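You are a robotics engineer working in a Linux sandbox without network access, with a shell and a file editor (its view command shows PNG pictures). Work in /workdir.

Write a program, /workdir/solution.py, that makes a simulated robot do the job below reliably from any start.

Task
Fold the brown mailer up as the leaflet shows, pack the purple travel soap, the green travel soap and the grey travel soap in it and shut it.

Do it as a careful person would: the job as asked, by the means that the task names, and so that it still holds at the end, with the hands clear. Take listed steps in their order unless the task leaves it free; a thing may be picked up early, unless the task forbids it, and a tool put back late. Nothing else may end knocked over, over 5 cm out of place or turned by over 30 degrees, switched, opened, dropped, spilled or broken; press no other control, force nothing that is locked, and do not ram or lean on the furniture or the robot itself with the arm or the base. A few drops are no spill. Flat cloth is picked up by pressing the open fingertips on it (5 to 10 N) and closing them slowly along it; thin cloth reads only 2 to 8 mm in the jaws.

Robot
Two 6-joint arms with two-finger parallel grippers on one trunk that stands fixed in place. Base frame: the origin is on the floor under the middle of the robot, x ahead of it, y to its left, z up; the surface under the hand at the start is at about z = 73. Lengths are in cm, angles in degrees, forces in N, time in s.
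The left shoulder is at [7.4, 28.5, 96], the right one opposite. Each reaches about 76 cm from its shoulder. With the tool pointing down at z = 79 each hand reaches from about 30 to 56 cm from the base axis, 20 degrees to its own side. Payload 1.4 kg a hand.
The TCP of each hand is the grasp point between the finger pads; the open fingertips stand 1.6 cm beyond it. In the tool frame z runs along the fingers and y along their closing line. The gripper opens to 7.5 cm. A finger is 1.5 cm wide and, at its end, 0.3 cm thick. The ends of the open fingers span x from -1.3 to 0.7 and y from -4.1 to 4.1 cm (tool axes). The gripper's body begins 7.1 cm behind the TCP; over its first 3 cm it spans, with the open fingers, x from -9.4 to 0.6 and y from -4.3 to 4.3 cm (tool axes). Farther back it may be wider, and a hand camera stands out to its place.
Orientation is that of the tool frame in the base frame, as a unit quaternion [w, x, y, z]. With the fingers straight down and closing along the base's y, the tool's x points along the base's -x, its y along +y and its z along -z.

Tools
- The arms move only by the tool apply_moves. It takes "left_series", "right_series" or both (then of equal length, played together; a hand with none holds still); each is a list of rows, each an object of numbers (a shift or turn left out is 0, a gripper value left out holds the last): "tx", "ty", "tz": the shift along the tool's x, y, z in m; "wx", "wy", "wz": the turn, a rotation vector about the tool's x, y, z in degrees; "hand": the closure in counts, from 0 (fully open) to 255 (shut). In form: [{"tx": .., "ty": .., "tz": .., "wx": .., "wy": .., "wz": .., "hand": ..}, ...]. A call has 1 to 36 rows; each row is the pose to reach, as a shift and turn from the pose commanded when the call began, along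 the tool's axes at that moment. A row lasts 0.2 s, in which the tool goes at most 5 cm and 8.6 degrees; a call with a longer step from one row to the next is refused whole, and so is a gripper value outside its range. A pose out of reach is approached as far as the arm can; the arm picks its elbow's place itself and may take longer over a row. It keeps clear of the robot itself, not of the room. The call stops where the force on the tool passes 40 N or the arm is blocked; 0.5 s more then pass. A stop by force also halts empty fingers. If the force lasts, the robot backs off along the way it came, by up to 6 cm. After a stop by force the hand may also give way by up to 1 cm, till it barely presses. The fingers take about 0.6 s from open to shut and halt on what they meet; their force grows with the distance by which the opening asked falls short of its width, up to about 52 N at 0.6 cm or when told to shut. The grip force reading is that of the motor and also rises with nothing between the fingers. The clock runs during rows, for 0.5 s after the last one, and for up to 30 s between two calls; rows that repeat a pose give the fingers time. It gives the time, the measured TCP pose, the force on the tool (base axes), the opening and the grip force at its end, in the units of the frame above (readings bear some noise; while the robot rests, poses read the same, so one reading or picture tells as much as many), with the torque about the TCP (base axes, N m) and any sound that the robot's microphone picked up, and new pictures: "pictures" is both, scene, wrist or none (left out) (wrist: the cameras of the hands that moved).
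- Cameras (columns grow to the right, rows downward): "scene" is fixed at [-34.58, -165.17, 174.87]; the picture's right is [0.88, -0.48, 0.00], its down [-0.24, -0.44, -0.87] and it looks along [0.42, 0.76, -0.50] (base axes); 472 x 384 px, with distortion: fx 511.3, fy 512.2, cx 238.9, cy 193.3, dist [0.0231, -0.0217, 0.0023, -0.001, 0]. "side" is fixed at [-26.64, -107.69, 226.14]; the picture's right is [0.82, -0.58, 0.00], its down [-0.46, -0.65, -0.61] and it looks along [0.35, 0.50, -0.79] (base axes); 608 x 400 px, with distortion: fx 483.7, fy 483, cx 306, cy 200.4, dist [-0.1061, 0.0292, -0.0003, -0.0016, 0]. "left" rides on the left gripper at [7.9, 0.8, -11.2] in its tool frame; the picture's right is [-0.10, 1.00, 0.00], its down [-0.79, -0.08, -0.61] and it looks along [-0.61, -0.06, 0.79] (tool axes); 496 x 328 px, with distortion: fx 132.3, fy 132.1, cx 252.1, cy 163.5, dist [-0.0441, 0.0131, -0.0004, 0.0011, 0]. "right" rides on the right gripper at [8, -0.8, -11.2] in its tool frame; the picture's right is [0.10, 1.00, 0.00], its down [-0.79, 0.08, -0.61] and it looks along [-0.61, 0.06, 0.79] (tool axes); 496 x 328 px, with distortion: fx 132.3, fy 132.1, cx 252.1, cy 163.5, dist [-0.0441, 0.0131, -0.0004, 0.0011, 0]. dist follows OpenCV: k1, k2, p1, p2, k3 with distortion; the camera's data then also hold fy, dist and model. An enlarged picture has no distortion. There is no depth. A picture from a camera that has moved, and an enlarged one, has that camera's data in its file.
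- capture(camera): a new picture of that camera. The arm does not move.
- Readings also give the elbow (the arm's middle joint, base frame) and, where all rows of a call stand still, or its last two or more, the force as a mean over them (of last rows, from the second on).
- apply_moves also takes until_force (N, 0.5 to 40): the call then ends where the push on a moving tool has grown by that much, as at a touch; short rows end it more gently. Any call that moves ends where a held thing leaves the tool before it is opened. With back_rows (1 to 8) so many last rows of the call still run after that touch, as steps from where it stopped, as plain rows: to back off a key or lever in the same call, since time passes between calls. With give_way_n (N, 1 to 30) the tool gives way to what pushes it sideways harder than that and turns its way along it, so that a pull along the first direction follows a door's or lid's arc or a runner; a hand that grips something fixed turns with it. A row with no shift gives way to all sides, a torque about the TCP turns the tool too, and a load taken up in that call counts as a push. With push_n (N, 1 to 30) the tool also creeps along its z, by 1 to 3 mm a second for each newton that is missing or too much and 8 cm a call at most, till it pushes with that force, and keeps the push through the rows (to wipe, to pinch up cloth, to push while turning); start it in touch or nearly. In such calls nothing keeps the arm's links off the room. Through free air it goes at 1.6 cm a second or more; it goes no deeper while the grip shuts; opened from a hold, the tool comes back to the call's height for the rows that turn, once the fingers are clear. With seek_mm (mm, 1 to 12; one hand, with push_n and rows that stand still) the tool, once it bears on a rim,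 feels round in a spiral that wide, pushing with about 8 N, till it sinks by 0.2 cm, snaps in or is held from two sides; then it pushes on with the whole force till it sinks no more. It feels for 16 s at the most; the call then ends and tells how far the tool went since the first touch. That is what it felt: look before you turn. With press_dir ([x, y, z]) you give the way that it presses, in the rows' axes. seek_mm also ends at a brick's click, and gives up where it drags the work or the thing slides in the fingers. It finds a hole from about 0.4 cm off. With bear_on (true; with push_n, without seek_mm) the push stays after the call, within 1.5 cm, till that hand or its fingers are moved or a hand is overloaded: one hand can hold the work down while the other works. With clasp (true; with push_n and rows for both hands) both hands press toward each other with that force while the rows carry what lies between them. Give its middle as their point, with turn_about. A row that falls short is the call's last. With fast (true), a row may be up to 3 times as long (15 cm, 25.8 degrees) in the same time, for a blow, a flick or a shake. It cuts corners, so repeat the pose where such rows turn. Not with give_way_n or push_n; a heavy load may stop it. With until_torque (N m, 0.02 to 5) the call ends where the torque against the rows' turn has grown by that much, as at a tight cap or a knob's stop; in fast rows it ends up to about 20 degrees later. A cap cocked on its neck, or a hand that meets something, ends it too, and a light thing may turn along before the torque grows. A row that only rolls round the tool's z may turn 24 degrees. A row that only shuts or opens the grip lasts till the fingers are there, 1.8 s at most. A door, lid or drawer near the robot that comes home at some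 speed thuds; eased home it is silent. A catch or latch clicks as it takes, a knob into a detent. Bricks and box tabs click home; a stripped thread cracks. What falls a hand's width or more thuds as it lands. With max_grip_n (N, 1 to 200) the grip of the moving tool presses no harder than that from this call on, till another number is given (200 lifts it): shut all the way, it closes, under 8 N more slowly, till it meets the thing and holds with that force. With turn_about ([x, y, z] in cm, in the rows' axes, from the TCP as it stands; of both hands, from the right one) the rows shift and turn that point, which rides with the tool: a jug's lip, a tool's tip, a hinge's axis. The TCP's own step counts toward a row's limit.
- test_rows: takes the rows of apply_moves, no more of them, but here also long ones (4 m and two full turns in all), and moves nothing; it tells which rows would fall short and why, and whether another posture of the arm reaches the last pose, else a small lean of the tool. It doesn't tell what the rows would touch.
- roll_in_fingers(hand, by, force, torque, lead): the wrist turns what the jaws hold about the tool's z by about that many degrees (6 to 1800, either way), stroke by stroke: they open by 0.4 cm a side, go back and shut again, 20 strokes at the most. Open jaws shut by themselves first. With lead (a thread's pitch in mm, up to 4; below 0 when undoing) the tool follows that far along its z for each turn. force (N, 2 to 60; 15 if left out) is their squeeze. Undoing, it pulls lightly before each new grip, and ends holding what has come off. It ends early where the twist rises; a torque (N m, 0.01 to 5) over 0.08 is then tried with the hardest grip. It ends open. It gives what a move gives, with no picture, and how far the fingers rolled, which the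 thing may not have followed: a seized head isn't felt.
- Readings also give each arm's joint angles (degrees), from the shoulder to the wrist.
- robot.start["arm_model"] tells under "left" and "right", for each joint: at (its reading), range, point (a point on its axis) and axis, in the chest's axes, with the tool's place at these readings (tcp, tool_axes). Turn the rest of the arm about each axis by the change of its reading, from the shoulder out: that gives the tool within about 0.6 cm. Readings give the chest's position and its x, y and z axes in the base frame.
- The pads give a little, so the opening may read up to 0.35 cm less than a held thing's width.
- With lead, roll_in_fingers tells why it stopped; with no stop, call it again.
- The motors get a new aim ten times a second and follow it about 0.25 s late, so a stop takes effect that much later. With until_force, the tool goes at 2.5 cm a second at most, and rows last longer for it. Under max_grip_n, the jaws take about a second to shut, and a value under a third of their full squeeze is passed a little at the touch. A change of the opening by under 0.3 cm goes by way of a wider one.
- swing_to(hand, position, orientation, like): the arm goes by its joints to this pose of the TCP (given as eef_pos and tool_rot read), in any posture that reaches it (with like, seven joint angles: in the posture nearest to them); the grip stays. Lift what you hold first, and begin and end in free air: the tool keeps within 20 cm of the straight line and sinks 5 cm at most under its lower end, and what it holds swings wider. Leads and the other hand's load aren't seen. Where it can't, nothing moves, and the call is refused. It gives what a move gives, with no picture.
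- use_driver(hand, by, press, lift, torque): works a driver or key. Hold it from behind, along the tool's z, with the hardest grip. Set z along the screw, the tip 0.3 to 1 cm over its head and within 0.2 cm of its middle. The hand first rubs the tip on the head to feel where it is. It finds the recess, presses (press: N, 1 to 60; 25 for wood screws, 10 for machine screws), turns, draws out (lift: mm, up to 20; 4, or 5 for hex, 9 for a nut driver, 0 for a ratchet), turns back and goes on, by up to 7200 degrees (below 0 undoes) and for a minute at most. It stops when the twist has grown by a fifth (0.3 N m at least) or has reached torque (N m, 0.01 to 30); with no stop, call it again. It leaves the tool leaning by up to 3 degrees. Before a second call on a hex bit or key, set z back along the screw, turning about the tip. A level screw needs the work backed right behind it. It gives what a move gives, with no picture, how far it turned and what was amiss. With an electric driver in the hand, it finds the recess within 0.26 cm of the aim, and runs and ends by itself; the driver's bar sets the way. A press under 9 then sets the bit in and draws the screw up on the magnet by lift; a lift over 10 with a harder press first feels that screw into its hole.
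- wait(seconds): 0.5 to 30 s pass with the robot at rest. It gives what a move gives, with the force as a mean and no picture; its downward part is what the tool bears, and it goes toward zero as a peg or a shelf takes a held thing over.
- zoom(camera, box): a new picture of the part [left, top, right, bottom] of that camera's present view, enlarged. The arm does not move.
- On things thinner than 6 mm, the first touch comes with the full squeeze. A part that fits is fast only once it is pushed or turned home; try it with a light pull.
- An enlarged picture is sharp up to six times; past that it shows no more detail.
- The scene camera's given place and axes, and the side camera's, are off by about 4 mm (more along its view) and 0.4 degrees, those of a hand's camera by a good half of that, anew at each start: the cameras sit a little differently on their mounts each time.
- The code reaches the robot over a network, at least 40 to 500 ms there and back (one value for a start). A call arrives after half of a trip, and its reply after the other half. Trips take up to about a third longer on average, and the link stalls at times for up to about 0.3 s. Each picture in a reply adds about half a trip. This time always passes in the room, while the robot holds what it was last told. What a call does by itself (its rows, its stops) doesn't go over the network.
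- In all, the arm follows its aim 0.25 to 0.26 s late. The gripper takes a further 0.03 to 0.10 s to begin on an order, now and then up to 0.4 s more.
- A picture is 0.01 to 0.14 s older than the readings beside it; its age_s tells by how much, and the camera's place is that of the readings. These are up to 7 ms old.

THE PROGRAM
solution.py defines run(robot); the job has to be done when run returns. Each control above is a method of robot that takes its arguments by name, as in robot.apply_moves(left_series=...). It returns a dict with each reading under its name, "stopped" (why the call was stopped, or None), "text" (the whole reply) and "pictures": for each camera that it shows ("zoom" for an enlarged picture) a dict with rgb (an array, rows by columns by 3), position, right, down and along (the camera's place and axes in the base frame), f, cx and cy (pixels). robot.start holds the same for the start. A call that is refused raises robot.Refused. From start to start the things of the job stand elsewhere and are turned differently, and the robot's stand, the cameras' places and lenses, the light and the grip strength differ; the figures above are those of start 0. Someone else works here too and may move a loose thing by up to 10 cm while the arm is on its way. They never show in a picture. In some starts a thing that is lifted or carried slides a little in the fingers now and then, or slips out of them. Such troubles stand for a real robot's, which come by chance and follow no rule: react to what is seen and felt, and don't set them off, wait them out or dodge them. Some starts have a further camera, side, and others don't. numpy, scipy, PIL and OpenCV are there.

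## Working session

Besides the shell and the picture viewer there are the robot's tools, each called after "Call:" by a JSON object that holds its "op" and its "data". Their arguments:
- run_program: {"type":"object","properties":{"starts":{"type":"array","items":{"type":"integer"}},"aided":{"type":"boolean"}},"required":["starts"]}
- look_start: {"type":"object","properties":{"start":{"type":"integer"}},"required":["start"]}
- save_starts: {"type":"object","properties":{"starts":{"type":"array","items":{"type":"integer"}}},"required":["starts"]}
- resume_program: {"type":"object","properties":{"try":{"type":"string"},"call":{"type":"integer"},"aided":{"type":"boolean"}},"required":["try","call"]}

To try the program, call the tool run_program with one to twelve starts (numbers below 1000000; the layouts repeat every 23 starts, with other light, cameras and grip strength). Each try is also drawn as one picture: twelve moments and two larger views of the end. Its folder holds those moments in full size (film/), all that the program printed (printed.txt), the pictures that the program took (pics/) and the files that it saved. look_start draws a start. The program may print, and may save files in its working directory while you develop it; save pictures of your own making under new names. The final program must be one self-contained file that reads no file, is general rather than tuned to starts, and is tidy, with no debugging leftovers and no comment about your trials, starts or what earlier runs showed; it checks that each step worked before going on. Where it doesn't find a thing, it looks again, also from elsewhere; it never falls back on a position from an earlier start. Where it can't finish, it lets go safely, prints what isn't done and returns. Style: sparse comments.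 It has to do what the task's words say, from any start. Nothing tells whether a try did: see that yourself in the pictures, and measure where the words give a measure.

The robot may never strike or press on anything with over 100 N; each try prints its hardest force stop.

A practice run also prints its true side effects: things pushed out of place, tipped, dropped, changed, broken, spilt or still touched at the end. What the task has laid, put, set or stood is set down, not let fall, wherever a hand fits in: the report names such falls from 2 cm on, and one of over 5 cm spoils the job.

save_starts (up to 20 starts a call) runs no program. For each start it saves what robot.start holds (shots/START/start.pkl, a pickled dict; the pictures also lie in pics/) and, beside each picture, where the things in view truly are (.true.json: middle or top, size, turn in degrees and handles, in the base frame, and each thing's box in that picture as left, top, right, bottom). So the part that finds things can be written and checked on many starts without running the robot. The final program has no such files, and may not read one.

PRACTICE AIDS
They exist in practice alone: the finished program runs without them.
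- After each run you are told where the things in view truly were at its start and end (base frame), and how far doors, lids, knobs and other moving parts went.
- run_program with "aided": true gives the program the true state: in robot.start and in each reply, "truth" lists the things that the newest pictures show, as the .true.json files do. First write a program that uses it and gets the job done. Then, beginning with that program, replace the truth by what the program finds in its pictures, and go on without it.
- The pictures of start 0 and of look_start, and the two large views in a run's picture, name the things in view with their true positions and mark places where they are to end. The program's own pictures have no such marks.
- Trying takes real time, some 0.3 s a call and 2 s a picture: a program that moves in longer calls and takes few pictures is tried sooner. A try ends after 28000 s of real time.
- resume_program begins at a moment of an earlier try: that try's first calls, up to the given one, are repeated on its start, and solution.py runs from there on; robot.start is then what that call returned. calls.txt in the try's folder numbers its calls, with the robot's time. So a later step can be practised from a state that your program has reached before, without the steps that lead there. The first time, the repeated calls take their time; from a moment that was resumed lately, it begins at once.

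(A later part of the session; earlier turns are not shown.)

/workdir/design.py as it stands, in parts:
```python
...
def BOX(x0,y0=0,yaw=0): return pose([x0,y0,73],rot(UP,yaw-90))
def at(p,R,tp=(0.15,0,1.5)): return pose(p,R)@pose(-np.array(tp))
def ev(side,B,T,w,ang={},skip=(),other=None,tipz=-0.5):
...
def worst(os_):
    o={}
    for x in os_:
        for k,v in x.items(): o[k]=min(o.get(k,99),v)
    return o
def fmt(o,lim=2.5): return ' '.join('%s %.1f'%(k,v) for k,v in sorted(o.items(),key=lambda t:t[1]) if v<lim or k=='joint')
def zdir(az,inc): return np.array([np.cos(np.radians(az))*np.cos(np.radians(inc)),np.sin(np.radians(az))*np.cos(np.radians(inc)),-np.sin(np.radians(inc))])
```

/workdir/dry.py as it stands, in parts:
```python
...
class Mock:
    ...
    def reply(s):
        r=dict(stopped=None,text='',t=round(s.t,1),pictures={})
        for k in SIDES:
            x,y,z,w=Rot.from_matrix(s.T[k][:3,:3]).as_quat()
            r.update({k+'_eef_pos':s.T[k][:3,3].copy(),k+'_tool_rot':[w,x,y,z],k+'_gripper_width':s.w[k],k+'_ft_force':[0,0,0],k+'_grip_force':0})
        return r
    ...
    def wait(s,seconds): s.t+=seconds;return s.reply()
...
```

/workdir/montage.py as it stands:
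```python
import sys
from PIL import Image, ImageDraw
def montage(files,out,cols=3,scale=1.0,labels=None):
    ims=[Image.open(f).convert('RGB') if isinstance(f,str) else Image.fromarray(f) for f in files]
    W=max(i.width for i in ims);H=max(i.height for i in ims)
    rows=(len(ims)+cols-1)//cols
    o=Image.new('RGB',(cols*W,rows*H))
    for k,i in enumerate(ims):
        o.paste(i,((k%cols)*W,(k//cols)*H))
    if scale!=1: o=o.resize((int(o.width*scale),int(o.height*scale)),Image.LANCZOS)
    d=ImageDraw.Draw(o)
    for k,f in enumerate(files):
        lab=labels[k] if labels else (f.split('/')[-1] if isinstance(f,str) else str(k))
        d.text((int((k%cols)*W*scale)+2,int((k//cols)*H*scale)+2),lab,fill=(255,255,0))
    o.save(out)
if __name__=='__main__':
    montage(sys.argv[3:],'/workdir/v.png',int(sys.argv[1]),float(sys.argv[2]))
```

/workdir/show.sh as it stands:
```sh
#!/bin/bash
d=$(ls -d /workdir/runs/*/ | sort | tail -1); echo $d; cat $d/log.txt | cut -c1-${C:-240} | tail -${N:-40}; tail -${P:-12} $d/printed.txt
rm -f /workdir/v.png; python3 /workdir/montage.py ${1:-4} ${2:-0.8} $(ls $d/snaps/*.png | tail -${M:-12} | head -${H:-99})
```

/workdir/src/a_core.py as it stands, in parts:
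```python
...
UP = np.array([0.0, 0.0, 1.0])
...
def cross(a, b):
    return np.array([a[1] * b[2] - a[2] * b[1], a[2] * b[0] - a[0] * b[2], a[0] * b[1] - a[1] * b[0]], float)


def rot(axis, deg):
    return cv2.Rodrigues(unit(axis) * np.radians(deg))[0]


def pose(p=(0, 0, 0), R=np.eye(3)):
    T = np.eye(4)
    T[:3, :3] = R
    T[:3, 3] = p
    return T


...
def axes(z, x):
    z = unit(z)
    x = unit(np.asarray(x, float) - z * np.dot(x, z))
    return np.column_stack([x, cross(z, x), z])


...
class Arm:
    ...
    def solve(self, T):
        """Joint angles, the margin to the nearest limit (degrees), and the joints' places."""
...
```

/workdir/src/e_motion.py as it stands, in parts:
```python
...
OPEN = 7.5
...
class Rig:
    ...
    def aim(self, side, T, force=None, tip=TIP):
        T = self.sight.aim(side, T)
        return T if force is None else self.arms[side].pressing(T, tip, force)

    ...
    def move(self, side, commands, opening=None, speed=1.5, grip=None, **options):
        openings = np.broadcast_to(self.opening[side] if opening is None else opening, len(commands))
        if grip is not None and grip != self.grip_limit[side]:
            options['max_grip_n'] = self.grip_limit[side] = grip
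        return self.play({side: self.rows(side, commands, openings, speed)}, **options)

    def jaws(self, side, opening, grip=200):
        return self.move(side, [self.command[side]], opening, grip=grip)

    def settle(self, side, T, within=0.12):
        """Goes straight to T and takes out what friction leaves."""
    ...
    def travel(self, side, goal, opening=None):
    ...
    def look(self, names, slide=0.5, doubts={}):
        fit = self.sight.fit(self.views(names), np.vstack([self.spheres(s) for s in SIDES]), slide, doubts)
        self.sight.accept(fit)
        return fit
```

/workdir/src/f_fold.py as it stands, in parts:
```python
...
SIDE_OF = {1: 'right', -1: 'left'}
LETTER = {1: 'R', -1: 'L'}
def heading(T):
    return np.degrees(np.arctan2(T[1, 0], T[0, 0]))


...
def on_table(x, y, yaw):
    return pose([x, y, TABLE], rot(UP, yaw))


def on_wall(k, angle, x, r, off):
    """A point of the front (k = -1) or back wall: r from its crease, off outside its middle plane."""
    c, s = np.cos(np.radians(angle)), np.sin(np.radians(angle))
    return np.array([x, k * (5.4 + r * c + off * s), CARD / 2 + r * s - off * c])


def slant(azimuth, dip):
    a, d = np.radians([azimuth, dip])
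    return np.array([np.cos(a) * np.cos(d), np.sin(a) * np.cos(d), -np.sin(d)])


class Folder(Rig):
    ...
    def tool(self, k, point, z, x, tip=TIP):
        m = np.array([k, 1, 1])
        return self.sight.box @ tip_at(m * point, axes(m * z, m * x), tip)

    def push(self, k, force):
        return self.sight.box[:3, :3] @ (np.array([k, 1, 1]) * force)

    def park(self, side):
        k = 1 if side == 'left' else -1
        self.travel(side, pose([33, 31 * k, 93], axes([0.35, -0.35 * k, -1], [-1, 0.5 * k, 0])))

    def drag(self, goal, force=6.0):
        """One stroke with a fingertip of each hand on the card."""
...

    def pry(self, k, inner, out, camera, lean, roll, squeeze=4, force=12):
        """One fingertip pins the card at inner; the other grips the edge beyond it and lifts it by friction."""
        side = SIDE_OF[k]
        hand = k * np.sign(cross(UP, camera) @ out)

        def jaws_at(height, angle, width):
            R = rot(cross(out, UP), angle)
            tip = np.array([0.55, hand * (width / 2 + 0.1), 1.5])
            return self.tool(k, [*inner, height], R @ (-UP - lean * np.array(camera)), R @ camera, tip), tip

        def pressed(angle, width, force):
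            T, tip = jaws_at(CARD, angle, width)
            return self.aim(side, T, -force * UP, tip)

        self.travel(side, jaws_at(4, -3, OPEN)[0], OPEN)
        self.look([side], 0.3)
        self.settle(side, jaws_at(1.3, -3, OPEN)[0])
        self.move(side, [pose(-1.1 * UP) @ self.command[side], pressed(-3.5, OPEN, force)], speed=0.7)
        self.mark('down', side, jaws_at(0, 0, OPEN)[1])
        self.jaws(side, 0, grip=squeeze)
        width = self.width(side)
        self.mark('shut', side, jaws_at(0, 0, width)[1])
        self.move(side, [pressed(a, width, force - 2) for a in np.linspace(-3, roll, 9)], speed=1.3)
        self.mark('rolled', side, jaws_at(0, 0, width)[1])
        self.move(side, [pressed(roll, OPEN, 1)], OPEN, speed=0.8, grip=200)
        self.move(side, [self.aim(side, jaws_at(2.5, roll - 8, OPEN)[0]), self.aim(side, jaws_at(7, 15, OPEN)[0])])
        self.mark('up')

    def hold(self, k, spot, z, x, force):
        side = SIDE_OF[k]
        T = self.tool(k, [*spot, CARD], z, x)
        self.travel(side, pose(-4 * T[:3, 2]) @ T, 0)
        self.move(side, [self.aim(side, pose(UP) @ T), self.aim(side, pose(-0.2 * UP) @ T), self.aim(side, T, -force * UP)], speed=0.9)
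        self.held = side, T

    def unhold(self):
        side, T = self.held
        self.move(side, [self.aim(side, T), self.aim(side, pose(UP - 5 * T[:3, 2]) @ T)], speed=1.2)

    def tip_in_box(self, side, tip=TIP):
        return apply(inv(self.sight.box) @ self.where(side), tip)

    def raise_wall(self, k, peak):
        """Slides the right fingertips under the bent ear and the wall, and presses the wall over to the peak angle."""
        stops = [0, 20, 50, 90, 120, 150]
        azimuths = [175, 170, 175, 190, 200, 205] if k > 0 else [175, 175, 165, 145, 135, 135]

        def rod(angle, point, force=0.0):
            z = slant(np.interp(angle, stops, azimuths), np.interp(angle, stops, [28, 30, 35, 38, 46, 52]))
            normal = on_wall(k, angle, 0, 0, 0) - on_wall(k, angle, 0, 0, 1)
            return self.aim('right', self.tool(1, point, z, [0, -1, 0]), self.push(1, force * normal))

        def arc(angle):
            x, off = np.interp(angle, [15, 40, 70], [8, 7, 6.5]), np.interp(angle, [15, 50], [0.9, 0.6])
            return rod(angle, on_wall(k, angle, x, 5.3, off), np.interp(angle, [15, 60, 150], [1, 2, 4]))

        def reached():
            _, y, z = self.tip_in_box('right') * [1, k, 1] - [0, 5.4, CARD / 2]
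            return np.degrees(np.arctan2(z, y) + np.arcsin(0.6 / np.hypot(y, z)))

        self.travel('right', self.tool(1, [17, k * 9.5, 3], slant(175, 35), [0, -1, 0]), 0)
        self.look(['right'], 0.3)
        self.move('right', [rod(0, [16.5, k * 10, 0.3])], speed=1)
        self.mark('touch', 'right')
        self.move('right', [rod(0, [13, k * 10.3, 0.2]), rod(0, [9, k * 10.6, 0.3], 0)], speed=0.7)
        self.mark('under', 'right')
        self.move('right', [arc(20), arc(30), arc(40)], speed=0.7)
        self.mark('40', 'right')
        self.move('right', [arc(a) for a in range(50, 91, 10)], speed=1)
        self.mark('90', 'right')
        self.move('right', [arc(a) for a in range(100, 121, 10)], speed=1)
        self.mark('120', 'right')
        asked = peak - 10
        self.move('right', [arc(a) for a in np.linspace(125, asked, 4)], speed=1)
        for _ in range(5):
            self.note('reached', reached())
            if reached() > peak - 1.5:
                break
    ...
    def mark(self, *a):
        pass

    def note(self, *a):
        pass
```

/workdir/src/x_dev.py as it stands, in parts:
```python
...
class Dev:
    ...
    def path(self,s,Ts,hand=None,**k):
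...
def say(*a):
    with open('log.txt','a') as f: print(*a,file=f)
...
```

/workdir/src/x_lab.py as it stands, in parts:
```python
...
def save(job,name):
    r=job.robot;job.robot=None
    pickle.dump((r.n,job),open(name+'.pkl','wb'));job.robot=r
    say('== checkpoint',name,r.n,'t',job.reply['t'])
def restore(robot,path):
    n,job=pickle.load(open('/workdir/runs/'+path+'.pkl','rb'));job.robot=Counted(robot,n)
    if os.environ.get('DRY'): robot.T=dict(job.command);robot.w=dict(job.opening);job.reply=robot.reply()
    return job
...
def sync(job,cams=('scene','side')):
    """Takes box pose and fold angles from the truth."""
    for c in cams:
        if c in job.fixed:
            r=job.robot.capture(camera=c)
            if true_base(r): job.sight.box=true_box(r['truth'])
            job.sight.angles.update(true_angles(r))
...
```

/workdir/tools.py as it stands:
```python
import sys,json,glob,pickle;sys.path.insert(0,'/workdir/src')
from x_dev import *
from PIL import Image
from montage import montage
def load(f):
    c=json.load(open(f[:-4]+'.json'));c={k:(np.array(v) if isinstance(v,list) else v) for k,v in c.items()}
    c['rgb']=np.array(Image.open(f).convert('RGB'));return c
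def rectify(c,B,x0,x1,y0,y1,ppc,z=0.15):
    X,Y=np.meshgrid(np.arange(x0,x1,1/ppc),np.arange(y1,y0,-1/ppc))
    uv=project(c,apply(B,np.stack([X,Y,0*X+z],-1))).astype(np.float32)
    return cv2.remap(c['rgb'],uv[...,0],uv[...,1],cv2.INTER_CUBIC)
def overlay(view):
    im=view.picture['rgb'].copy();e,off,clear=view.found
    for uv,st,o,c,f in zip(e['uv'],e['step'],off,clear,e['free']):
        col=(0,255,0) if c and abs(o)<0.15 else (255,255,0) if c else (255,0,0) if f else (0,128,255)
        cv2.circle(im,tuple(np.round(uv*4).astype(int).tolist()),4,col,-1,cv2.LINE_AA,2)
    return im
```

```bash
cd /workdir; python3 - <<'E'
s=open('src/f_fold.py').read()
a=s.index("        self.mark('down', side, jaws_at(0, 0, OPEN)[1])");b=s.index("    def hold(")
s=s[:a]+'''        self.jaws(side, 0, grip=squeeze)
        width = self.width(side)
        for stage in (np.linspace(-2, 6, 4), np.linspace(12, roll, 6)):
            self.move(side, [pressed(a, width, force - 2) for a in stage], speed=1.3)
            held = self.width(side) > 6.0
            self.note('pry', width, self.width(side), self.tip_in_box(side, jaws_at(0, 0, self.width(side))[1]).round(2))
            if not held:
                break
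        self.move(side, [pressed(stage[-1], self.width(side), 1)], speed=0.8)
        self.move(side, [pressed(stage[-1], OPEN, 0)], OPEN, speed=0.8, grip=200)
        self.move(side, [self.aim(side, jaws_at(2.5, stage[-1] - 8, OPEN)[0]), self.aim(side, jaws_at(7, 15, OPEN)[0])])
        self.mark('up')
        return held

'''+s[b:]
a=s.index("        self.travel('right', self.tool(1, [17, k * 9.5, 3]");b=s.index("        self.mark('40', 'right')")
s=s[:a]+'''        self.travel('right', self.tool(1, [17, k * 11, 3], slant(175, 35), [0, -1, 0]), 0)
        self.look(['right'], 0.3, {'back': 5, 'front': 5})
        self.move('right', [rod(0, [16.5, k * 11, 0.5])], speed=1)
        self.mark('touch', 'right')
        self.move('right', [rod(0, [13, k * 11, 0.5]), rod(0, [9, k * 11, 0.5], 0)], speed=0.7)
        self.mark('under', 'right')
        self.move('right', [arc(20), arc(30), arc(40)], speed=0.7)
'''+s[b:]
open('src/f_fold.py','w').write(s)
E
cat > solution.py <<'E'
import sys
sys.path.insert(0,'/workdir/src')
from x_lab import *
def run(robot):
    j=restore(robot,'031_start14/dragged');S=j.sight
    for k in (-1,1):
        j.pry(k,(18.2,0),[1,0,0],[0,-1,0],0.5,50);S.angles['inner'+LETTER[k]]=18
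        j.park(SIDE_OF[k]);j.look(['scene','side','left','right'],1,{'innerL':5,'innerR':5})
    for i in range(4):
        if j.pry(1,(7,-5.25),[0,-1,0],[1,0,0],0.5,50,10,18): break
    S.angles['front']=18
    j.park('right');j.look(['scene','side','left','right'],1,{'front':5})
    save(j,'pried3')
    j.hold(-1,(2,-3),[-0.6,0.7,-1],[1,-0.3,0],12)
    for i in range(4):
        if j.pry(1,(11.6,5.1),[0,1,0],[1,0,0],0.0,45,12,18): break
    S.angles['back']=17
    save(j,'pried4')
    j.raise_wall(1,148)
    j.unhold();j.mark('done')
    save(j,'back_up')
E
python3 dry.py 14
```

```text
== checkpoint pried3 143 t 90.5
== checkpoint pried4 186 t 156.2
== checkpoint back_up 208 t 192.3
robot time 192 cpu 4
```

Call:
{"op": "resume_program", "data": {"try": "031_start14", "call": 66, "aided": true}}

```text
start 14: the program ran to its end; ended at 248 s after 91 calls; force stops 0; side effects: none; picture: runs/036_start14/film.png
truly, at the start (base frame, cm): brown mailer middle [46.9, -2.9, 73.1], turned -85.0 degrees; travel soap middle [42.4, 25.9, 73.9], turned 11.0 degrees; brown mailer inside top [47.3, -2.8, 73.3], turned -85.0 degrees; travel soap middle [54.5, 37.3, 73.9], turned 102.0 degrees; travel soap middle [49.8, -45.8, 73.9], turned -98.0 degrees; brown mailer left front ear middle [36.9, 8.7, 73.1], turned to -0.0 degrees (shut 90.0, open 0.0); brown mailer left wall top middle [45.2, 15.0, 73.1], turned to 0.0 degrees (shut 90.0, open 0.0); brown mailer left inner wall middle [44.9, 19.0, 73.1], turned to 0.0 degrees (shut 90.0, open 0.0); brown mailer left outer wall middle [45.6, 11.1, 73.1], turned to -0.0 degrees (shut 90.0, open 0.0); brown mailer front wall middle [37.9, -3.7, 73.1], turned to -0.0 degrees (shut 90.0, open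 0.0); brown mailer right front ear middle [39.1, -16.0, 73.1], turned to -0.0 degrees (shut 90.0, open 0.0); brown mailer left back ear middle [54.6, 10.3, 73.1], turned to 0.0 degrees (shut 90.0, open 0.0); brown mailer right outer wall middle [48.1, -16.8, 73.1], turned to -0.0 degrees (shut 90.0, open 0.0); brown mailer right wall top middle [48.5, -20.8, 73.1], turned to 0.0 degrees (shut 90.0, open 0.0); brown mailer right inner wall middle [48.8, -24.7, 73.1], turned to 0.0 degrees (shut 90.0, open 0.0); brown mailer back wall middle [55.9, -2.0, 73.1], turned to -0.0 degrees (shut 90.0, open 0.0)
truly, at the end (base frame, cm): brown mailer middle [42.2, 2.3, 74.8], turned -71.0 degrees; travel soap middle [42.0, 46.9, 73.9], turned 11.0 degrees; brown mailer inside top [42.6, 2.4, 74.8], turned -71.0 degrees; travel soap middle [54.5, 37.3, 73.9], turned 102.0 degrees; travel soap middle [49.8, -45.8, 73.9], turned -98.0 degrees; brown mailer right wall top middle [47.9, -14.8, 74.8], turned to 0.3 degrees (shut 90.0, open 0.0); brown mailer front wall middle [34.7, -0.2, 78.8], turned to 23.5 degrees (shut 90.0, open 0.0); brown mailer right inner wall middle [49.2, -18.5, 74.8], turned to 0.2 degrees (shut 90.0, open 0.0); brown mailer right outer wall middle [46.7, -11.0, 74.8], turned to 0.0 degrees (shut 90.0, open 0.0); brown mailer right back ear middle [54.2, -6.2, 74.7], turned to 37.6 degrees (shut 90.0, open 0.0); brown mailer right front ear middle [38.7, -12.0, 78.7], turned to 0.1 degrees (shut 90.0, open 0.0); brown mailer left front ear middle [30.9, 11.6, 78.7], turned to 0.0 degrees (shut 90.0, open 0.0); brown mailer right lid wing middle [62.7, -3.4, 73.2], turned to 0.0 degrees (shut 90.0, open 0.0); brown mailer back wall middle [50.6,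 5.1, 73.2], turned to 18.1 degrees (shut 90.0, open 0.0); brown mailer left outer wall middle [37.7, 15.6, 74.8], turned to 0.0 degrees (shut 90.0, open 0.0); brown mailer left wall top middle [36.5, 19.3, 74.8], turned to -0.2 degrees (shut 90.0, open 0.0)
truly, parts that move: brown mailer left front ear turns from 90 (shut) to 0 (open) degrees: -0 at the start, -0 to 0.1 on the way, 0 at the end; brown mailer left wall top turns from 90 (shut) to 0 (open) degrees: 0 at the start, -0.5 to 6.5 on the way, -0.2 at the end; brown mailer left inner wall turns from 90 (shut) to 0 (open) degrees: 0 at the start, -0.1 to 47.3 on the way, 20.6 at the end; brown mailer left outer wall turns from 90 (shut) to 0 (open) degrees: -0 at the start, -0.1 to -0 on the way, 0 at the end; brown mailer front wall turns from 90 (shut) to 0 (open) degrees: -0 at the start, -0 to 51.9 on the way, 23.5 at the end; brown mailer right front ear turns from 90 (shut) to 0 (open) degrees: -0 at the start, -0 to 0.1 on the way, 0.1 at the end; brown mailer left back ear turns from 90 (shut) to 0 (open) degrees: 0 at the start, 0 to 0.1 on the way, 0.1 at the end; brown mailer right outer wall turns from 90 (shut) to 0 (open) degrees: -0 at the start, -0 to 0.1 on the way, 0 at the end
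```

```bash
cd /workdir; N=70 M=12 C=200 ./show.sh 4 0.8
```

```text
/workdir/runs/036_start14/
      pry 6.94 6.91 [-18.59  -0.24   0.28]
      pry 6.94 6.65 [-18.27  -0.22   0.39]
# 80 up ([41.1, -0.1], 73.2, -87.0, 0) {'innerL': 21}
      pry 6.94 5.45 [18.99 -0.27  0.27]
# 99 up ([41.2, -0.4], 73.2, -87.0, 0) {'innerL': 21}
      pry 7.15 7.1 [ 7.45 -5.57  0.06]
      pry 7.15 6.86 [ 7.28 -5.29 -0.02]
   ! 113 apply_moves None ['right hand out of reach, approached as far as the arm can: row 6 (row 6: joint 4 at its end (1 is at the shoulder); short by 0.8 cm and 2.0 degrees)']
   ! 114 apply_moves None ['right hand out of reach, approached as far as the arm can: row 1 (row 1: joint 4 at its end (1 is at the shoulder); short by 0.4 cm and 2.0 degrees)']
# 116 up ([41.9, -0.2], 73.2, -87.0, 0) {'front': 24, 'innerL': 21}
== checkpoint pried3 121 t 173.0
      pry 6.89 6.86 [11.85  5.58 -0.12]
      pry 6.89 6.62 [12.03  5.74 -0.34]
   ! 132 apply_moves stopped in row 6 (right hand): the held thing left the tool; the commanded pose is now the measured one ['stopped in row 6 (right hand): the held thing left the tool; the commande
# 135 up ([42.5, -0.3], 73.2, -84.0, 0) {'front': 24, 'ear_bR': -1, 'back': 14}
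== checkpoint pried4 135 t 207.8
   ! 139 apply_moves None ["right hand out of reach, approached as far as the arm can: row 2 (row 2: the arm can't take that pose from this posture; short by 1.2 cm and 2.0 degrees)"]
# 140 touch ([42.5, -0.3], 73.1, -84.0, 0) {'front': 24, 'ear_bR': -1, 'back': 14}
      tip [16.74 10.41  2.53] F [0. 0. 0.] w 0.0
# 142 under ([42.4, 1.4], 73.1, -75.0, 0) {'ear_bR': 8, 'front': 24, 'back': 17}
      tip [ 9.89 11.23 -0.07] F [-1.8 -1.5 -0.8] w 0.0
# 144 40 ([41.9, 2.2], 73.2, -72.0, 0) {'ear_bR': 45, 'front': 24, 'back': 20}
      tip [7.41 9.78 2.38] F [-0.8 -1.5  0.3] w 0.0
# 146 90 ([41.9, 2.3], 73.1, -72.0, 0) {'front': 24, 'ear_bR': 38, 'back': 19}
      tip [6.31 4.81 5.62] F [ 0.8 -1.8 -0.1] w 0.0
# 148 120 ([41.9, 2.3], 73.1, -72.0, 0) {'front': 24, 'ear_bR': 38, 'back': 19}
      tip [6.83 1.67 3.9 ] F [ 0.5 -1.1  0. ] w 0.0
      reached 161.39529979568255
# 150 peak ([41.9, 2.3], 73.1, -72.0, 0) {'front': 24, 'ear_bR': 38, 'back': 19}
      tip [7.01 0.12 2.56] F [ 0.2  0.4 -0.3] w 0.0
# 152 held ([41.9, 2.3], 73.1, -72.0, 0) {'front': 24, 'ear_bR': 38, 'back': 19}
      tip [7.   0.08 2.55] F [ 0.4  0.4 -0.1] w 0.0
   ! 154 apply_moves None ["right hand out of reach, approached as far as the arm can: row 5 (row 5: the arm can't take that pose from this posture; short by 1.2 cm and 0.0 degrees)"]
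# 155 free ([41.9, 2.3], 73.1, -72.0, 0) {'front': 24, 'ear_bR': 38, 'back': 19}
# 157 done ([42.2, 2.3], 74.8, -71.0, 17) {'front': 24, 'ear_bR': 38, 'back': 18}
== checkpoint back_up 157 t 247.4
```

View /workdir/v.png

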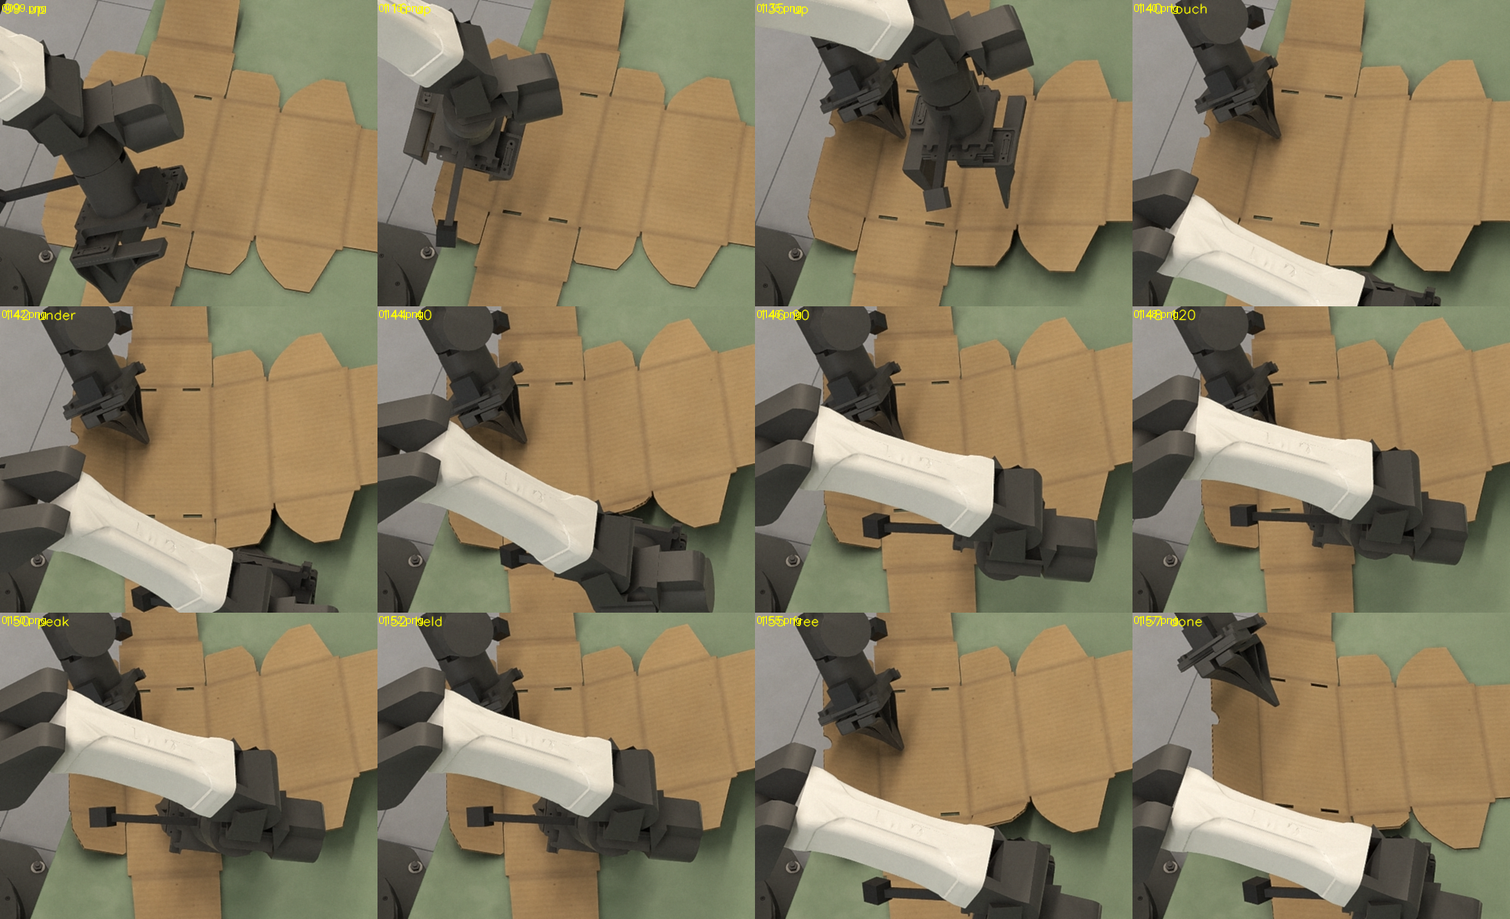

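```bash
cd /workdir; cat > /tmp/d1.py <<'E'
import sys;sys.path.insert(0,'/workdir')
from design import *
print(A['right'].range.T)
for x0 in (37,42):
  B=BOX(x0,0)
  print('x0',x0, A['right'].solve(B@at([16.5,11,.5],axes(zdir(175,28),[0,-1,0])))[:2])
  for wall in (30,42):
    res=[]
    for az in (150,160,170,180):
      for dip in (28,35,42,50):
        for cam in ((0,-1,0),(0,-1,0.5),(0,-1,1),(0,0,1)):
          for y in (10.5,11.5,12.5):
            R=axes(zdir(az,dip),cam)
            o=worst([ev('right',B,at(np.array([8,y,0.7])-s*R[:,2],R),0,dict(back=wall,front=22,innerR=20,innerL=20)) for s in (0,2,4)])
            res.append((min(min(v for k,v in o.items()),1.0)+0.01*o['joint'],az,dip,cam,y,o))
    res.sort(key=lambda r:-r[0])
    for r in res[:6]: print(' wall',wall,r[1:5],fmt(r[5],1.5))
E
python3 /tmp/d1.py
```

```text
[[-148.  -88.    2.  -88.    2. -118.]
 [ 173.  118.  175.   88.  178.  118.]]
x0 37 (array([-3.51159737, 66.46442984, 79.57904866, 31.15978143, 28.03633545,  0.8158474 ]), np.float64(26.036335451185728))
 wall 30 (150, 42, (0, -1, 0.5), 10.5) ear_bR -0.6 wingR -0.5 back -0.4 lid 1.2 joint 10.5
 wall 30 (150, 50, (0, -1, 1), 10.5) ear_bR -0.7 back -0.4 wingR 0.2 lid 1.1 table 1.4 joint 10.2
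 wall 30 (150, 35, (0, -1, 0), 10.5) ear_bR -0.7 wingR -0.5 back -0.3 lid 0.8 table 1.3 joint 9.5
 wall 30 (170, 42, (0, -1, 1), 11.5) ear_bR -0.7 wingR -0.5 back -0.2 table -0.1 lid 0.5 joint 8.4
 wall 30 (160, 50, (0, -1, 1), 10.5) ear_bR -0.7 back -0.5 wingR -0.4 lid 0.9 table 1.3 joint 10.7
 wall 30 (150, 50, (0, -1, 1), 11.5) ear_bR -0.7 back -0.6 wingR -0.5 lid 0.4 table 1.4 joint 10.2
 wall 42 (160, 28, (0, -1, 0.5), 12.5) ear_bR -0.5 table -0.5 wingR 0.5 back 1.5 joint 6.6
 wall 42 (160, 35, (0, -1, 0.5), 12.5) ear_bR -0.6 wingR -0.6 table 0.9 back 1.1 joint 7.9
 wall 42 (160, 28, (0, -1, 0), 12.5) ear_bR -0.6 wingR -0.5 table 1.1 back 1.2 joint 6.8
 wall 42 (150, 50, (0, -1, 1), 10.5) ear_bR -0.8 back -0.6 wingR -0.1 lid 0.9 table 1.4 joint 10.2
 wall 42 (160, 28, (0, -1, 0), 11.5) ear_bR -0.8 wingR -0.4 back 0.7 table 1.1 joint 6.8
 wall 42 (170, 35, (0, -1, 0.5), 11.5) wingR -0.8 ear_bR -0.5 table 0.4 back 0.9 joint 7.0
x0 42 (array([-3.1621964 , 77.18804522, 55.72252643, 43.63779669, 28.05537828,  1.55787172]), np.float64(11.687635555330274))
 wall 30 (150, 42, (0, -1, 0.5), 10.5) ear_bR -0.6 wingR -0.5 back -0.4 lid 1.2 joint 10.3
 wall 30 (150, 50, (0, -1, 1), 10.5) ear_bR -0.7 back -0.4 wingR 0.2 lid 1.1 table 1.4 joint 9.4
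 wall 30 (150, 35, (0, -1, 0), 10.5) ear_bR -0.7 wingR -0.5 back -0.3 lid 0.8 table 1.3 joint 9.4
 wall 30 (170, 42, (0, -1, 1), 11.5) ear_bR -0.7 wingR -0.5 back -0.2 table -0.1 lid 0.5 joint 4.9
 wall 30 (150, 50, (0, -1, 1), 11.5) ear_bR -0.7 back -0.6 wingR -0.5 lid 0.4 table 1.4 joint 8.6
 wall 30 (160, 50, (0, -1, 1), 10.5) ear_bR -0.7 back -0.5 wingR -0.4 lid 0.9 table 1.3 joint 7.3
 wall 42 (160, 28, (0, -1, 0.5), 12.5) ear_bR -0.5 table -0.5 wingR 0.5 back 1.5 joint 6.6
 wall 42 (160, 35, (0, -1, 0.5), 12.5) ear_bR -0.6 wingR -0.6 table 0.9 back 1.1 joint 7.1
 wall 42 (160, 28, (0, -1, 0), 12.5) ear_bR -0.6 wingR -0.5 table 1.1 back 1.2 joint 6.7
 wall 42 (150, 50, (0, -1, 1), 10.5) ear_bR -0.8 back -0.6 wingR -0.1 lid 0.9 table 1.4 joint 9.4
 wall 42 (160, 28, (0, -1, 0), 11.5) ear_bR -0.8 wingR -0.4 back 0.7 table 1.1 joint 6.7
 wall 42 (150, 42, (0, -1, 0.5), 10.5) ear_bR -0.9 back -0.4 wingR -0.1 lid 1.3 joint 10.3
```

```bash
cd /workdir; cat > /tmp/d1.py <<'E'
import sys;sys.path.insert(0,'/workdir')
from design import *
B=BOX(41,0)
for wall in (45,52,60):
    res=[]
    for az in (155,165,175):
      for dip in (20,25,30,37):
        for cam in ((0,-1,0),(0,-1,0.3),(0,1,0),(0,1,0.4),(0,-1,-0.3)):
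          for y in (10.5,11.5,12.5,13.5):
            R=axes(zdir(az,dip),cam)
            o=worst([ev('right',B,at(np.array([8,y,0.7])-s*R[:,2],R),0,dict(back=wall,front=22,innerR=20,innerL=20)) for s in (0,3)])
            res.append((min(min(v for k,v in o.items() if k!='joint'),1.0,o['joint']-3)+0.01*o['joint'],az,dip,cam,y,o))
    res.sort(key=lambda r:-r[0])
    for r in res[:6]: print(' wall',wall,r[1:5],fmt(r[5],1.5))
E
python3 /tmp/d1.py
```

```text
 wall 45 (155, 25, (0, -1, 0.3), 13.5) table 0.2 ear_bR 0.2 wingR 0.4 joint 7.0
 wall 45 (165, 20, (0, -1, 0), 12.5) table 0.1 ear_bR 0.3 wingR 0.6 joint 4.8
 wall 45 (165, 20, (0, -1, 0), 13.5) table 0.1 wingR 0.5 ear_bR 1.2 joint 4.8
 wall 45 (175, 20, (0, -1, 0), 11.5) table 0.0 ear_bR 0.4 wingR 0.6 joint 3.8
 wall 45 (175, 20, (0, -1, 0), 12.5) table 0.0 wingR 0.5 ear_bR 1.4 joint 3.6
 wall 45 (155, 20, (0, -1, 0), 13.5) ear_bR -0.0 table 0.2 wingR 0.5 joint 6.4
 wall 52 (175, 25, (0, -1, 0), 11.5) wingR 0.4 ear_bR 1.0 table 1.0 joint 4.3
 wall 52 (175, 25, (0, -1, 0), 12.5) wingR 0.3 table 1.0 joint 3.5
 wall 52 (165, 25, (0, -1, 0), 12.5) wingR 0.2 ear_bR 0.8 table 1.0 joint 5.7
 wall 52 (155, 25, (0, -1, 0.3), 13.5) table 0.2 wingR 0.4 ear_bR 0.7 joint 7.0
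 wall 52 (155, 20, (0, -1, 0), 13.5) table 0.2 ear_bR 0.5 wingR 0.9 joint 6.4
 wall 52 (165, 25, (0, -1, 0), 13.5) wingR 0.1 table 1.0 joint 5.7
 wall 60 (175, 25, (0, -1, 0), 11.5) wingR 1.0 table 1.0 joint 4.3
 wall 60 (165, 25, (0, -1, 0), 13.5) wingR 0.9 table 1.0 joint 5.7
 wall 60 (165, 30, (0, -1, 0.3), 13.5) wingR 0.9 table 0.9 joint 5.9
 wall 60 (175, 25, (0, -1, 0), 10.5) ear_bR 0.8 wingR 0.9 table 1.0 joint 4.8
 wall 60 (165, 25, (0, -1, 0), 12.5) wingR 0.7 table 1.0 ear_bR 1.5 joint 5.7
 wall 60 (175, 25, (0, -1, -0.3), 11.5) innerR 0.7 wingR 0.8 table 0.9 ear_bR 1.5 joint 4.6
```

```bash
cd /workdir; python3 - <<'E'
s=open('src/f_fold.py').read()
a=s.index("    def pry(");b=s.index("    def tip_in_box(")
s=s[:a]+'''    def pry(self, k, inner, out, camera, strokes, squeeze=10, force=18):
        """One fingertip pins the card at inner; the other grips the edge beyond it and lifts it by friction.
        strokes: (lean, first roll, last roll) of the hand for each new grip."""
        side = SIDE_OF[k]
        hand = k * np.sign(cross(UP, camera) @ out)

        def jaws_at(height, angle, width):
            R = rot(cross(out, UP), angle)
            tip = np.array([0.55, hand * (width / 2 + 0.1), 1.5])
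            return self.tool(k, [*inner, height], R @ (-UP - lean * np.array(camera)), R @ camera, tip), tip

        def pressed(angle, width, force):
            T, tip = jaws_at(CARD, angle, width)
            return self.aim(side, T, -force * UP, tip)

        lean = strokes[0][0]
        self.travel(side, jaws_at(4, -3, OPEN)[0], OPEN)
        self.look([side], 0.3)
        self.settle(side, jaws_at(1.3, -3, OPEN)[0])
        self.move(side, [pose(-1.1 * UP) @ self.command[side]], speed=0.7)
        for lean, first, last in strokes:
            self.move(side, [pressed(first + 5, OPEN, 8), pressed(first, OPEN, force)] if lean != strokes[0][0] else [pressed(first, OPEN, force)], speed=1.0)
            self.mark('down', side, jaws_at(0, 0, OPEN)[1])
            self.jaws(side, 5.6, grip=squeeze)
            width = self.width(side)
            for stage in (first + np.linspace(1.5, 9, 4), np.linspace(first + 15, last, 6)):
                held = self.move(side, [pressed(a, width, force - 2) for a in stage], speed=1.3) and self.width(side) > 5.9
                self.note('pry', width, self.width(side), self.tip_in_box(side, jaws_at(0, 0, self.width(side))[1]).round(2))
                if not held:
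                    break
            self.mark('rolled', side, jaws_at(0, 0, self.width(side))[1])
            if held and last > 60:
                self.wait(10)
            self.move(side, [pressed(stage[-1], self.width(side), 6)], speed=0.8)
            self.move(side, [pressed(stage[-1], OPEN, 4)], OPEN, speed=0.3, grip=200)
            if not held:
                break
        self.move(side, [self.aim(side, jaws_at(h, a, OPEN)[0]) for h, a in ((CARD, stage[-1]), (2.5, stage[-1] - 5))])
        self.move(side, [pose(5 * UP - 3 * self.command[side][:3, 2]) @ self.command[side]])
        self.mark('up')
        return held

    def hold(self, k, spot, z, x, force):
        side = SIDE_OF[k]
        T = self.tool(k, [*spot, CARD], z, x)
        self.travel(side, pose(-4 * T[:3, 2]) @ T, 0)
        self.move(side, [self.aim(side, pose(UP) @ T), self.aim(side, pose(-0.2 * UP) @ T), self.aim(side, T, -force * UP)], speed=0.9)
        self.held = side, T

    def unhold(self):
        side, T = self.held
        self.move(side, [self.aim(side, T), self.aim(side, pose(UP - 5 * T[:3, 2]) @ T)], speed=1.2)

'''+s[b:]
a=s.index("        stops = [0, 20");b=s.index("        self.mark('90', 'right')")
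s=s[:a]+'''        stops = [0, 50, 90, 120, 150]
        azimuths = [168, 168, 185, 195, 200] if k > 0 else [175, 165, 145, 135, 135]

        def rod(angle, point, force=0.0):
            z = slant(np.interp(angle, stops, azimuths), np.interp(angle, stops, [25, 25, 36, 46, 52]))
            normal = on_wall(k, angle, 0, 0, 0) - on_wall(k, angle, 0, 0, 1)
            return self.aim('right', self.tool(1, point, z, [0, -1, 0]), self.push(1, force * normal))

        def arc(angle):
            x, off = np.interp(angle, [40, 70], [7.5, 6.5]), np.interp(angle, [15, 50], [0.9, 0.6])
            return rod(angle, on_wall(k, angle, x, 5.3, off), np.interp(angle, [50, 80, 150], [0, 2, 4]))

        def reached():
            _, y, z = self.tip_in_box('right') * [1, k, 1] - [0, 5.4, CARD / 2]
            return np.degrees(np.arctan2(z, y) + np.arcsin(0.6 / np.hypot(y, z)))

        z = slant(168, 25)
        self.travel('right', self.tool(1, np.array([7.5, k * 12.2, 0.8]) - 9 * z, z, [0, -1, 0]), 0)
        self.mark('touch', 'right')
        self.move('right', [rod(0, [7.5, k * 12.2, 0.8])], speed=1)
        self.mark('under', 'right')
        self.move('right', [arc(a) for a in range(30, 61, 10)], speed=1)
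        self.mark('60', 'right')
        self.move('right', [arc(a) for a in range(70, 91, 10)], speed=1)
'''+s[b:]
open('src/f_fold.py','w').write(s)
E
cat > solution.py <<'E'
import sys
sys.path.insert(0,'/workdir/src')
from x_lab import *
def run(robot):
    j=restore(robot,'036_start14/pried3');S=j.sight
    j.pry(1,(18.2,0),[1,0,0],[0,-1,0],[(0.5,-3.5,50)]);S.angles['innerR']=20
    j.park('right');j.look(['scene','side','left','right'],1,{'innerR':5})
    save(j,'pried3')
    j.pry(1,(11.8,5.1),[0,1,0],[1,0,0],[(0,-3.5,40),(0.4,-3,68)])
    j.park('right');sync(j);say(S.angles)
    save(j,'pried4')
E
python3 dry.py 14
```

```text
== checkpoint pried3 140 t 16.7
   ! 141 apply_moves None ['MARGIN right 1.1 [ 26.  72.  34.  77.  88. -66.]']
   ! 143 apply_moves None ['MARGIN right 1.7 [ 26.  73.  35.  75.  88. -66.]']
   ! 144 apply_moves None ['MARGIN right 2.3 [ 26.  74.  37.  72.  88. -66.]']
   ! 145 apply_moves None ['MARGIN right 2.4 [ 26.  82.  37.  65.  85. -67.]']
   ! 147 apply_moves None ['MARGIN right 2.4 [ 26.  82.  37.  65.  85. -67.]']
   ! 153 apply_moves None ['MARGIN right 0.9 [ 27.  65.  33.  82.  89. -66.]']
   ! 155 apply_moves None ['MARGIN right 1.5 [ 26.  63.  35.  81.  89. -65.]']
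== checkpoint pried4 157 t 38.2
robot time 38 cpu 1
```

Call:
{"op": "resume_program", "data": {"try": "036_start14", "call": 121, "aided": true}}

```text
start 14: the program ran to its end; ended at 229 s after 38 calls; force stops 1, the hardest at 43 N; side effects: none; picture: runs/037_start14/film.png
truly, at the start (base frame, cm): brown mailer middle [46.9, -2.9, 73.1], turned -85.0 degrees; travel soap middle [42.4, 25.9, 73.9], turned 11.0 degrees; brown mailer inside top [47.3, -2.8, 73.3], turned -85.0 degrees; travel soap middle [54.5, 37.3, 73.9], turned 102.0 degrees; travel soap middle [49.8, -45.8, 73.9], turned -98.0 degrees; brown mailer left front ear middle [36.9, 8.7, 73.1], turned to -0.0 degrees (shut 90.0, open 0.0); brown mailer left wall top middle [45.2, 15.0, 73.1], turned to 0.0 degrees (shut 90.0, open 0.0); brown mailer left inner wall middle [44.9, 19.0, 73.1], turned to 0.0 degrees (shut 90.0, open 0.0); brown mailer left outer wall middle [45.6, 11.1, 73.1], turned to -0.0 degrees (shut 90.0, open 0.0); brown mailer front wall middle [37.9, -3.7, 73.1], turned to -0.0 degrees (shut 90.0, open 0.0); brown mailer right front ear middle [39.1, -16.0, 73.1], turned to -0.0 degrees (shut 90.0, open 0.0); brown mailer left back ear middle [54.6, 10.3, 73.1], turned to 0.0 degrees (shut 90.0, open 0.0); brown mailer right outer wall middle [48.1, -16.8, 73.1], turned to -0.0 degrees (shut 90.0, open 0.0); brown mailer right wall top middle [48.5, -20.8, 73.1], turned to 0.0 degrees (shut 90.0, open 0.0); brown mailer right inner wall middle [48.8, -24.7, 73.1], turned to 0.0 degrees (shut 90.0, open 0.0); brown mailer back wall middle [55.9, -2.0, 73.1], turned to -0.0 degrees (shut 90.0, open 0.0)
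truly, at the end (base frame, cm): brown mailer middle [42.0, 0.4, 73.7], turned -87.0 degrees; travel soap middle [42.0, 46.9, 73.9], turned 11.0 degrees; brown mailer inside top [42.4, 0.4, 73.8], turned -87.0 degrees; travel soap middle [54.5, 37.3, 73.9], turned 102.0 degrees; travel soap middle [49.8, -45.8, 73.9], turned -98.0 degrees; brown mailer left inner wall middle [40.9, 22.0, 74.9], turned to 20.6 degrees (shut 90.0, open 0.0); brown mailer right inner wall middle [43.2, -21.5, 73.7], turned to 0.1 degrees (shut 90.0, open 0.0); brown mailer left wall top middle [41.0, 18.3, 73.7], turned to -0.2 degrees (shut 90.0, open 0.0); brown mailer left front ear middle [32.9, 12.3, 75.9], turned to 0.0 degrees (shut 90.0, open 0.0); brown mailer right front ear middle [34.3, -12.5, 75.9], turned to 0.1 degrees (shut 90.0, open 0.0); brown mailer right wall top middle [43.0, -17.6, 73.7], turned to 0.0 degrees (shut 90.0, open 0.0); brown mailer left outer wall middle [41.2, 14.4, 73.7], turned to 0.0 degrees (shut 90.0, open 0.0); brown mailer right outer wall middle [42.8, -13.6, 73.7], turned to 0.0 degrees (shut 90.0, open 0.0); brown mailer left back ear middle [50.2, 13.3, 73.2], turned to 0.1 degrees (shut 90.0, open 0.0); brown mailer right back ear middle [51.6, -11.5, 73.2], turned to 0.3 degrees (shut 90.0, open 0.0); brown mailer front wall middle [33.5, -0.1, 76.0], turned to 23.4 degrees (shut 90.0, open 0.0)
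truly, parts that move: brown mailer left front ear turns from 90 (shut) to 0 (open) degrees: -0 at the start, -0 to 0.1 on the way, 0 at the end; brown mailer left wall top turns from 90 (shut) to 0 (open) degrees: 0 at the start, -0.5 to 6.5 on the way, -0.2 at the end; brown mailer left inner wall turns from 90 (shut) to 0 (open) degrees: 0 at the start, -0.1 to 47.3 on the way, 20.6 at the end; brown mailer left outer wall turns from 90 (shut) to 0 (open) degrees: -0 at the start, -0.1 to -0 on the way, 0 at the end; brown mailer front wall turns from 90 (shut) to 0 (open) degrees: -0 at the start, -0 to 51.9 on the way, 23.4 at the end; brown mailer right front ear turns from 90 (shut) to 0 (open) degrees: -0 at the start, -0 to 0.1 on the way, 0.1 at the end; brown mailer left back ear turns from 90 (shut) to 0 (open) degrees: 0 at the start, 0 to 0.1 on the way, 0.1 at the end; brown mailer right outer wall turns from 90 (shut) to 0 (open) degrees: -0 at the start, -0 to 0.1 on the way, 0 at the end
```

```bash
cd /workdir; N=70 M=6 C=200 ./show.sh 3 0.8
```

```text
/workdir/runs/037_start14/
   ! 126 apply_moves stopped in row 9 (right hand): the force on the tool passed its limit at 43 N (the readings are from after the stop); the commanded pose is now the measured one ['stopped in row 9
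# 127 down ([41.9, -0.1], 73.2, -87.0, 0) {'innerL': 21, 'front': 24}
      tip [18.85  0.51  0.18] F [0. 0. 0.] w 7.49
      pry 6.05 5.62 [19.61  0.34  0.01]
# 130 rolled ([41.9, -0.2], 73.2, -86.0, 0) {'innerL': 21, 'front': 24}
      tip [19.61  0.34  0.01] F [ -1.4  -1.9 -12.7] w 5.62
# 135 up ([42.0, 0.3], 73.2, -87.0, 0) {'innerL': 21, 'front': 24}
== checkpoint pried3 140 t 195.1
# 147 down ([42.0, 0.3], 73.2, -87.0, 0) {'front': 24, 'innerL': 21}
      tip [11.82  5.15 -0.09] F [ -0.1  -0.4 -16.7] w 7.39
      pry 7.01 6.98 [11.69  5.39 -0.01]
      pry 7.01 5.64 [11.83  5.37  0.14]
# 151 rolled ([42.0, 0.4], 73.6, -86.0, 5) {'back': 5, 'front': 23, 'innerL': 21}
      tip [11.83  5.37  0.14] F [ -0.1  -0.5 -14.1] w 5.64
# 156 up ([42.0, 0.4], 73.7, -87.0, 6) {'back': 6, 'front': 23, 'innerL': 21}
{'front': 23.4, 'back': np.float64(-0.35343931026042175), 'lid': np.float64(0.3940782897127573), 'tuck': np.float64(-0.5688397188656915), 'outerR': 0.0, 'topR': 0.0, 'innerR': 0.1, 'ear_fR': 0.1, 'ear
== checkpoint pried4 159 t 228.2
```

```bash
cd /workdir; cat > solution.py <<'E'
import sys
sys.path.insert(0,'/workdir/src')
from x_lab import *
import itertools
def trial(self,k,inner,out,camera,lean,dip,squeeze,force):
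        side = SIDE_OF[k]
        hand = k * np.sign(cross(UP, camera) @ out)
        def jaws_at(height, angle, width):
            R = rot(cross(out, UP), angle)
            tip = np.array([0.55, hand * (width / 2 + 0.1), 1.5])
            return self.tool(k, [*inner, height], R @ (-UP - lean * np.array(camera)), R @ camera, tip), tip
        def pressed(angle, width, force):
            T, tip = jaws_at(CARD, angle, width)
            return self.aim(side, T, -force * UP, tip)
        self.travel(side, jaws_at(4, -3, OPEN)[0], OPEN)
        self.look([side], 0.7)
        self.settle(side, jaws_at(1.3, -3, OPEN)[0])
        self.move(side, [pose(-1.1 * UP) @ self.command[side], pressed(dip, OPEN, force)], speed=0.7)
        p=self.tip_in_box(side,jaws_at(0,0,OPEN)[1]);F=self.reply[side+'_ft_force']
        self.jaws(side, 5.6, grip=squeeze)
        ws=[self.width(side)];g=self.reply[side+'_grip_force']
        for stage in (np.linspace(-2, 6, 4), np.linspace(12, 26, 3)):
            held = self.move(side, [pressed(a, ws[0], force - 1) for a in stage], speed=1.3) and self.width(side) > 5.9
            ws.append(self.width(side))
            if not held: break
        q=self.tip_in_box(side,jaws_at(0,0,self.width(side))[1])
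        self.move(side, [pressed(stage[-1], self.width(side), 6)], speed=0.8)
        self.move(side, [pressed(stage[-1], OPEN, 4)], OPEN, speed=0.3, grip=200)
        self.move(side, [self.aim(side, jaws_at(h, a, OPEN)[0]) for h, a in ((CARD, stage[-1]), (2.5, 10),(4,-3))])
        say('lean',lean,'dip',dip,'S',squeeze,'P',force,'OK ' if held else 'no ',ws,'g',g,p.round(2),q.round(2),F,self.sight.box[:2,3].round(1),round(heading(self.sight.box)))
def run(robot):
    j=restore(robot,'036_start14/pried3');S=j.sight
    j.drag(on_table(39.5,-6,-90))
    j.park('right');j.park('left');j.look(['scene','side','left','right'],2,{})
    save(j,'placed')
    for lean,dip,(sq,f) in itertools.product((0,0.4),(-3.5,-6),((5,14),(8,14),(12,14),(8,17),(12,17))):
        trial(j,1,(11.8,5.1),[0,1,0],[1,0,0],lean,dip,sq,f)
E
python3 dry.py 14 | tail -5
```

```text
== checkpoint placed 135 t 18.0
robot time 228 cpu 4
```

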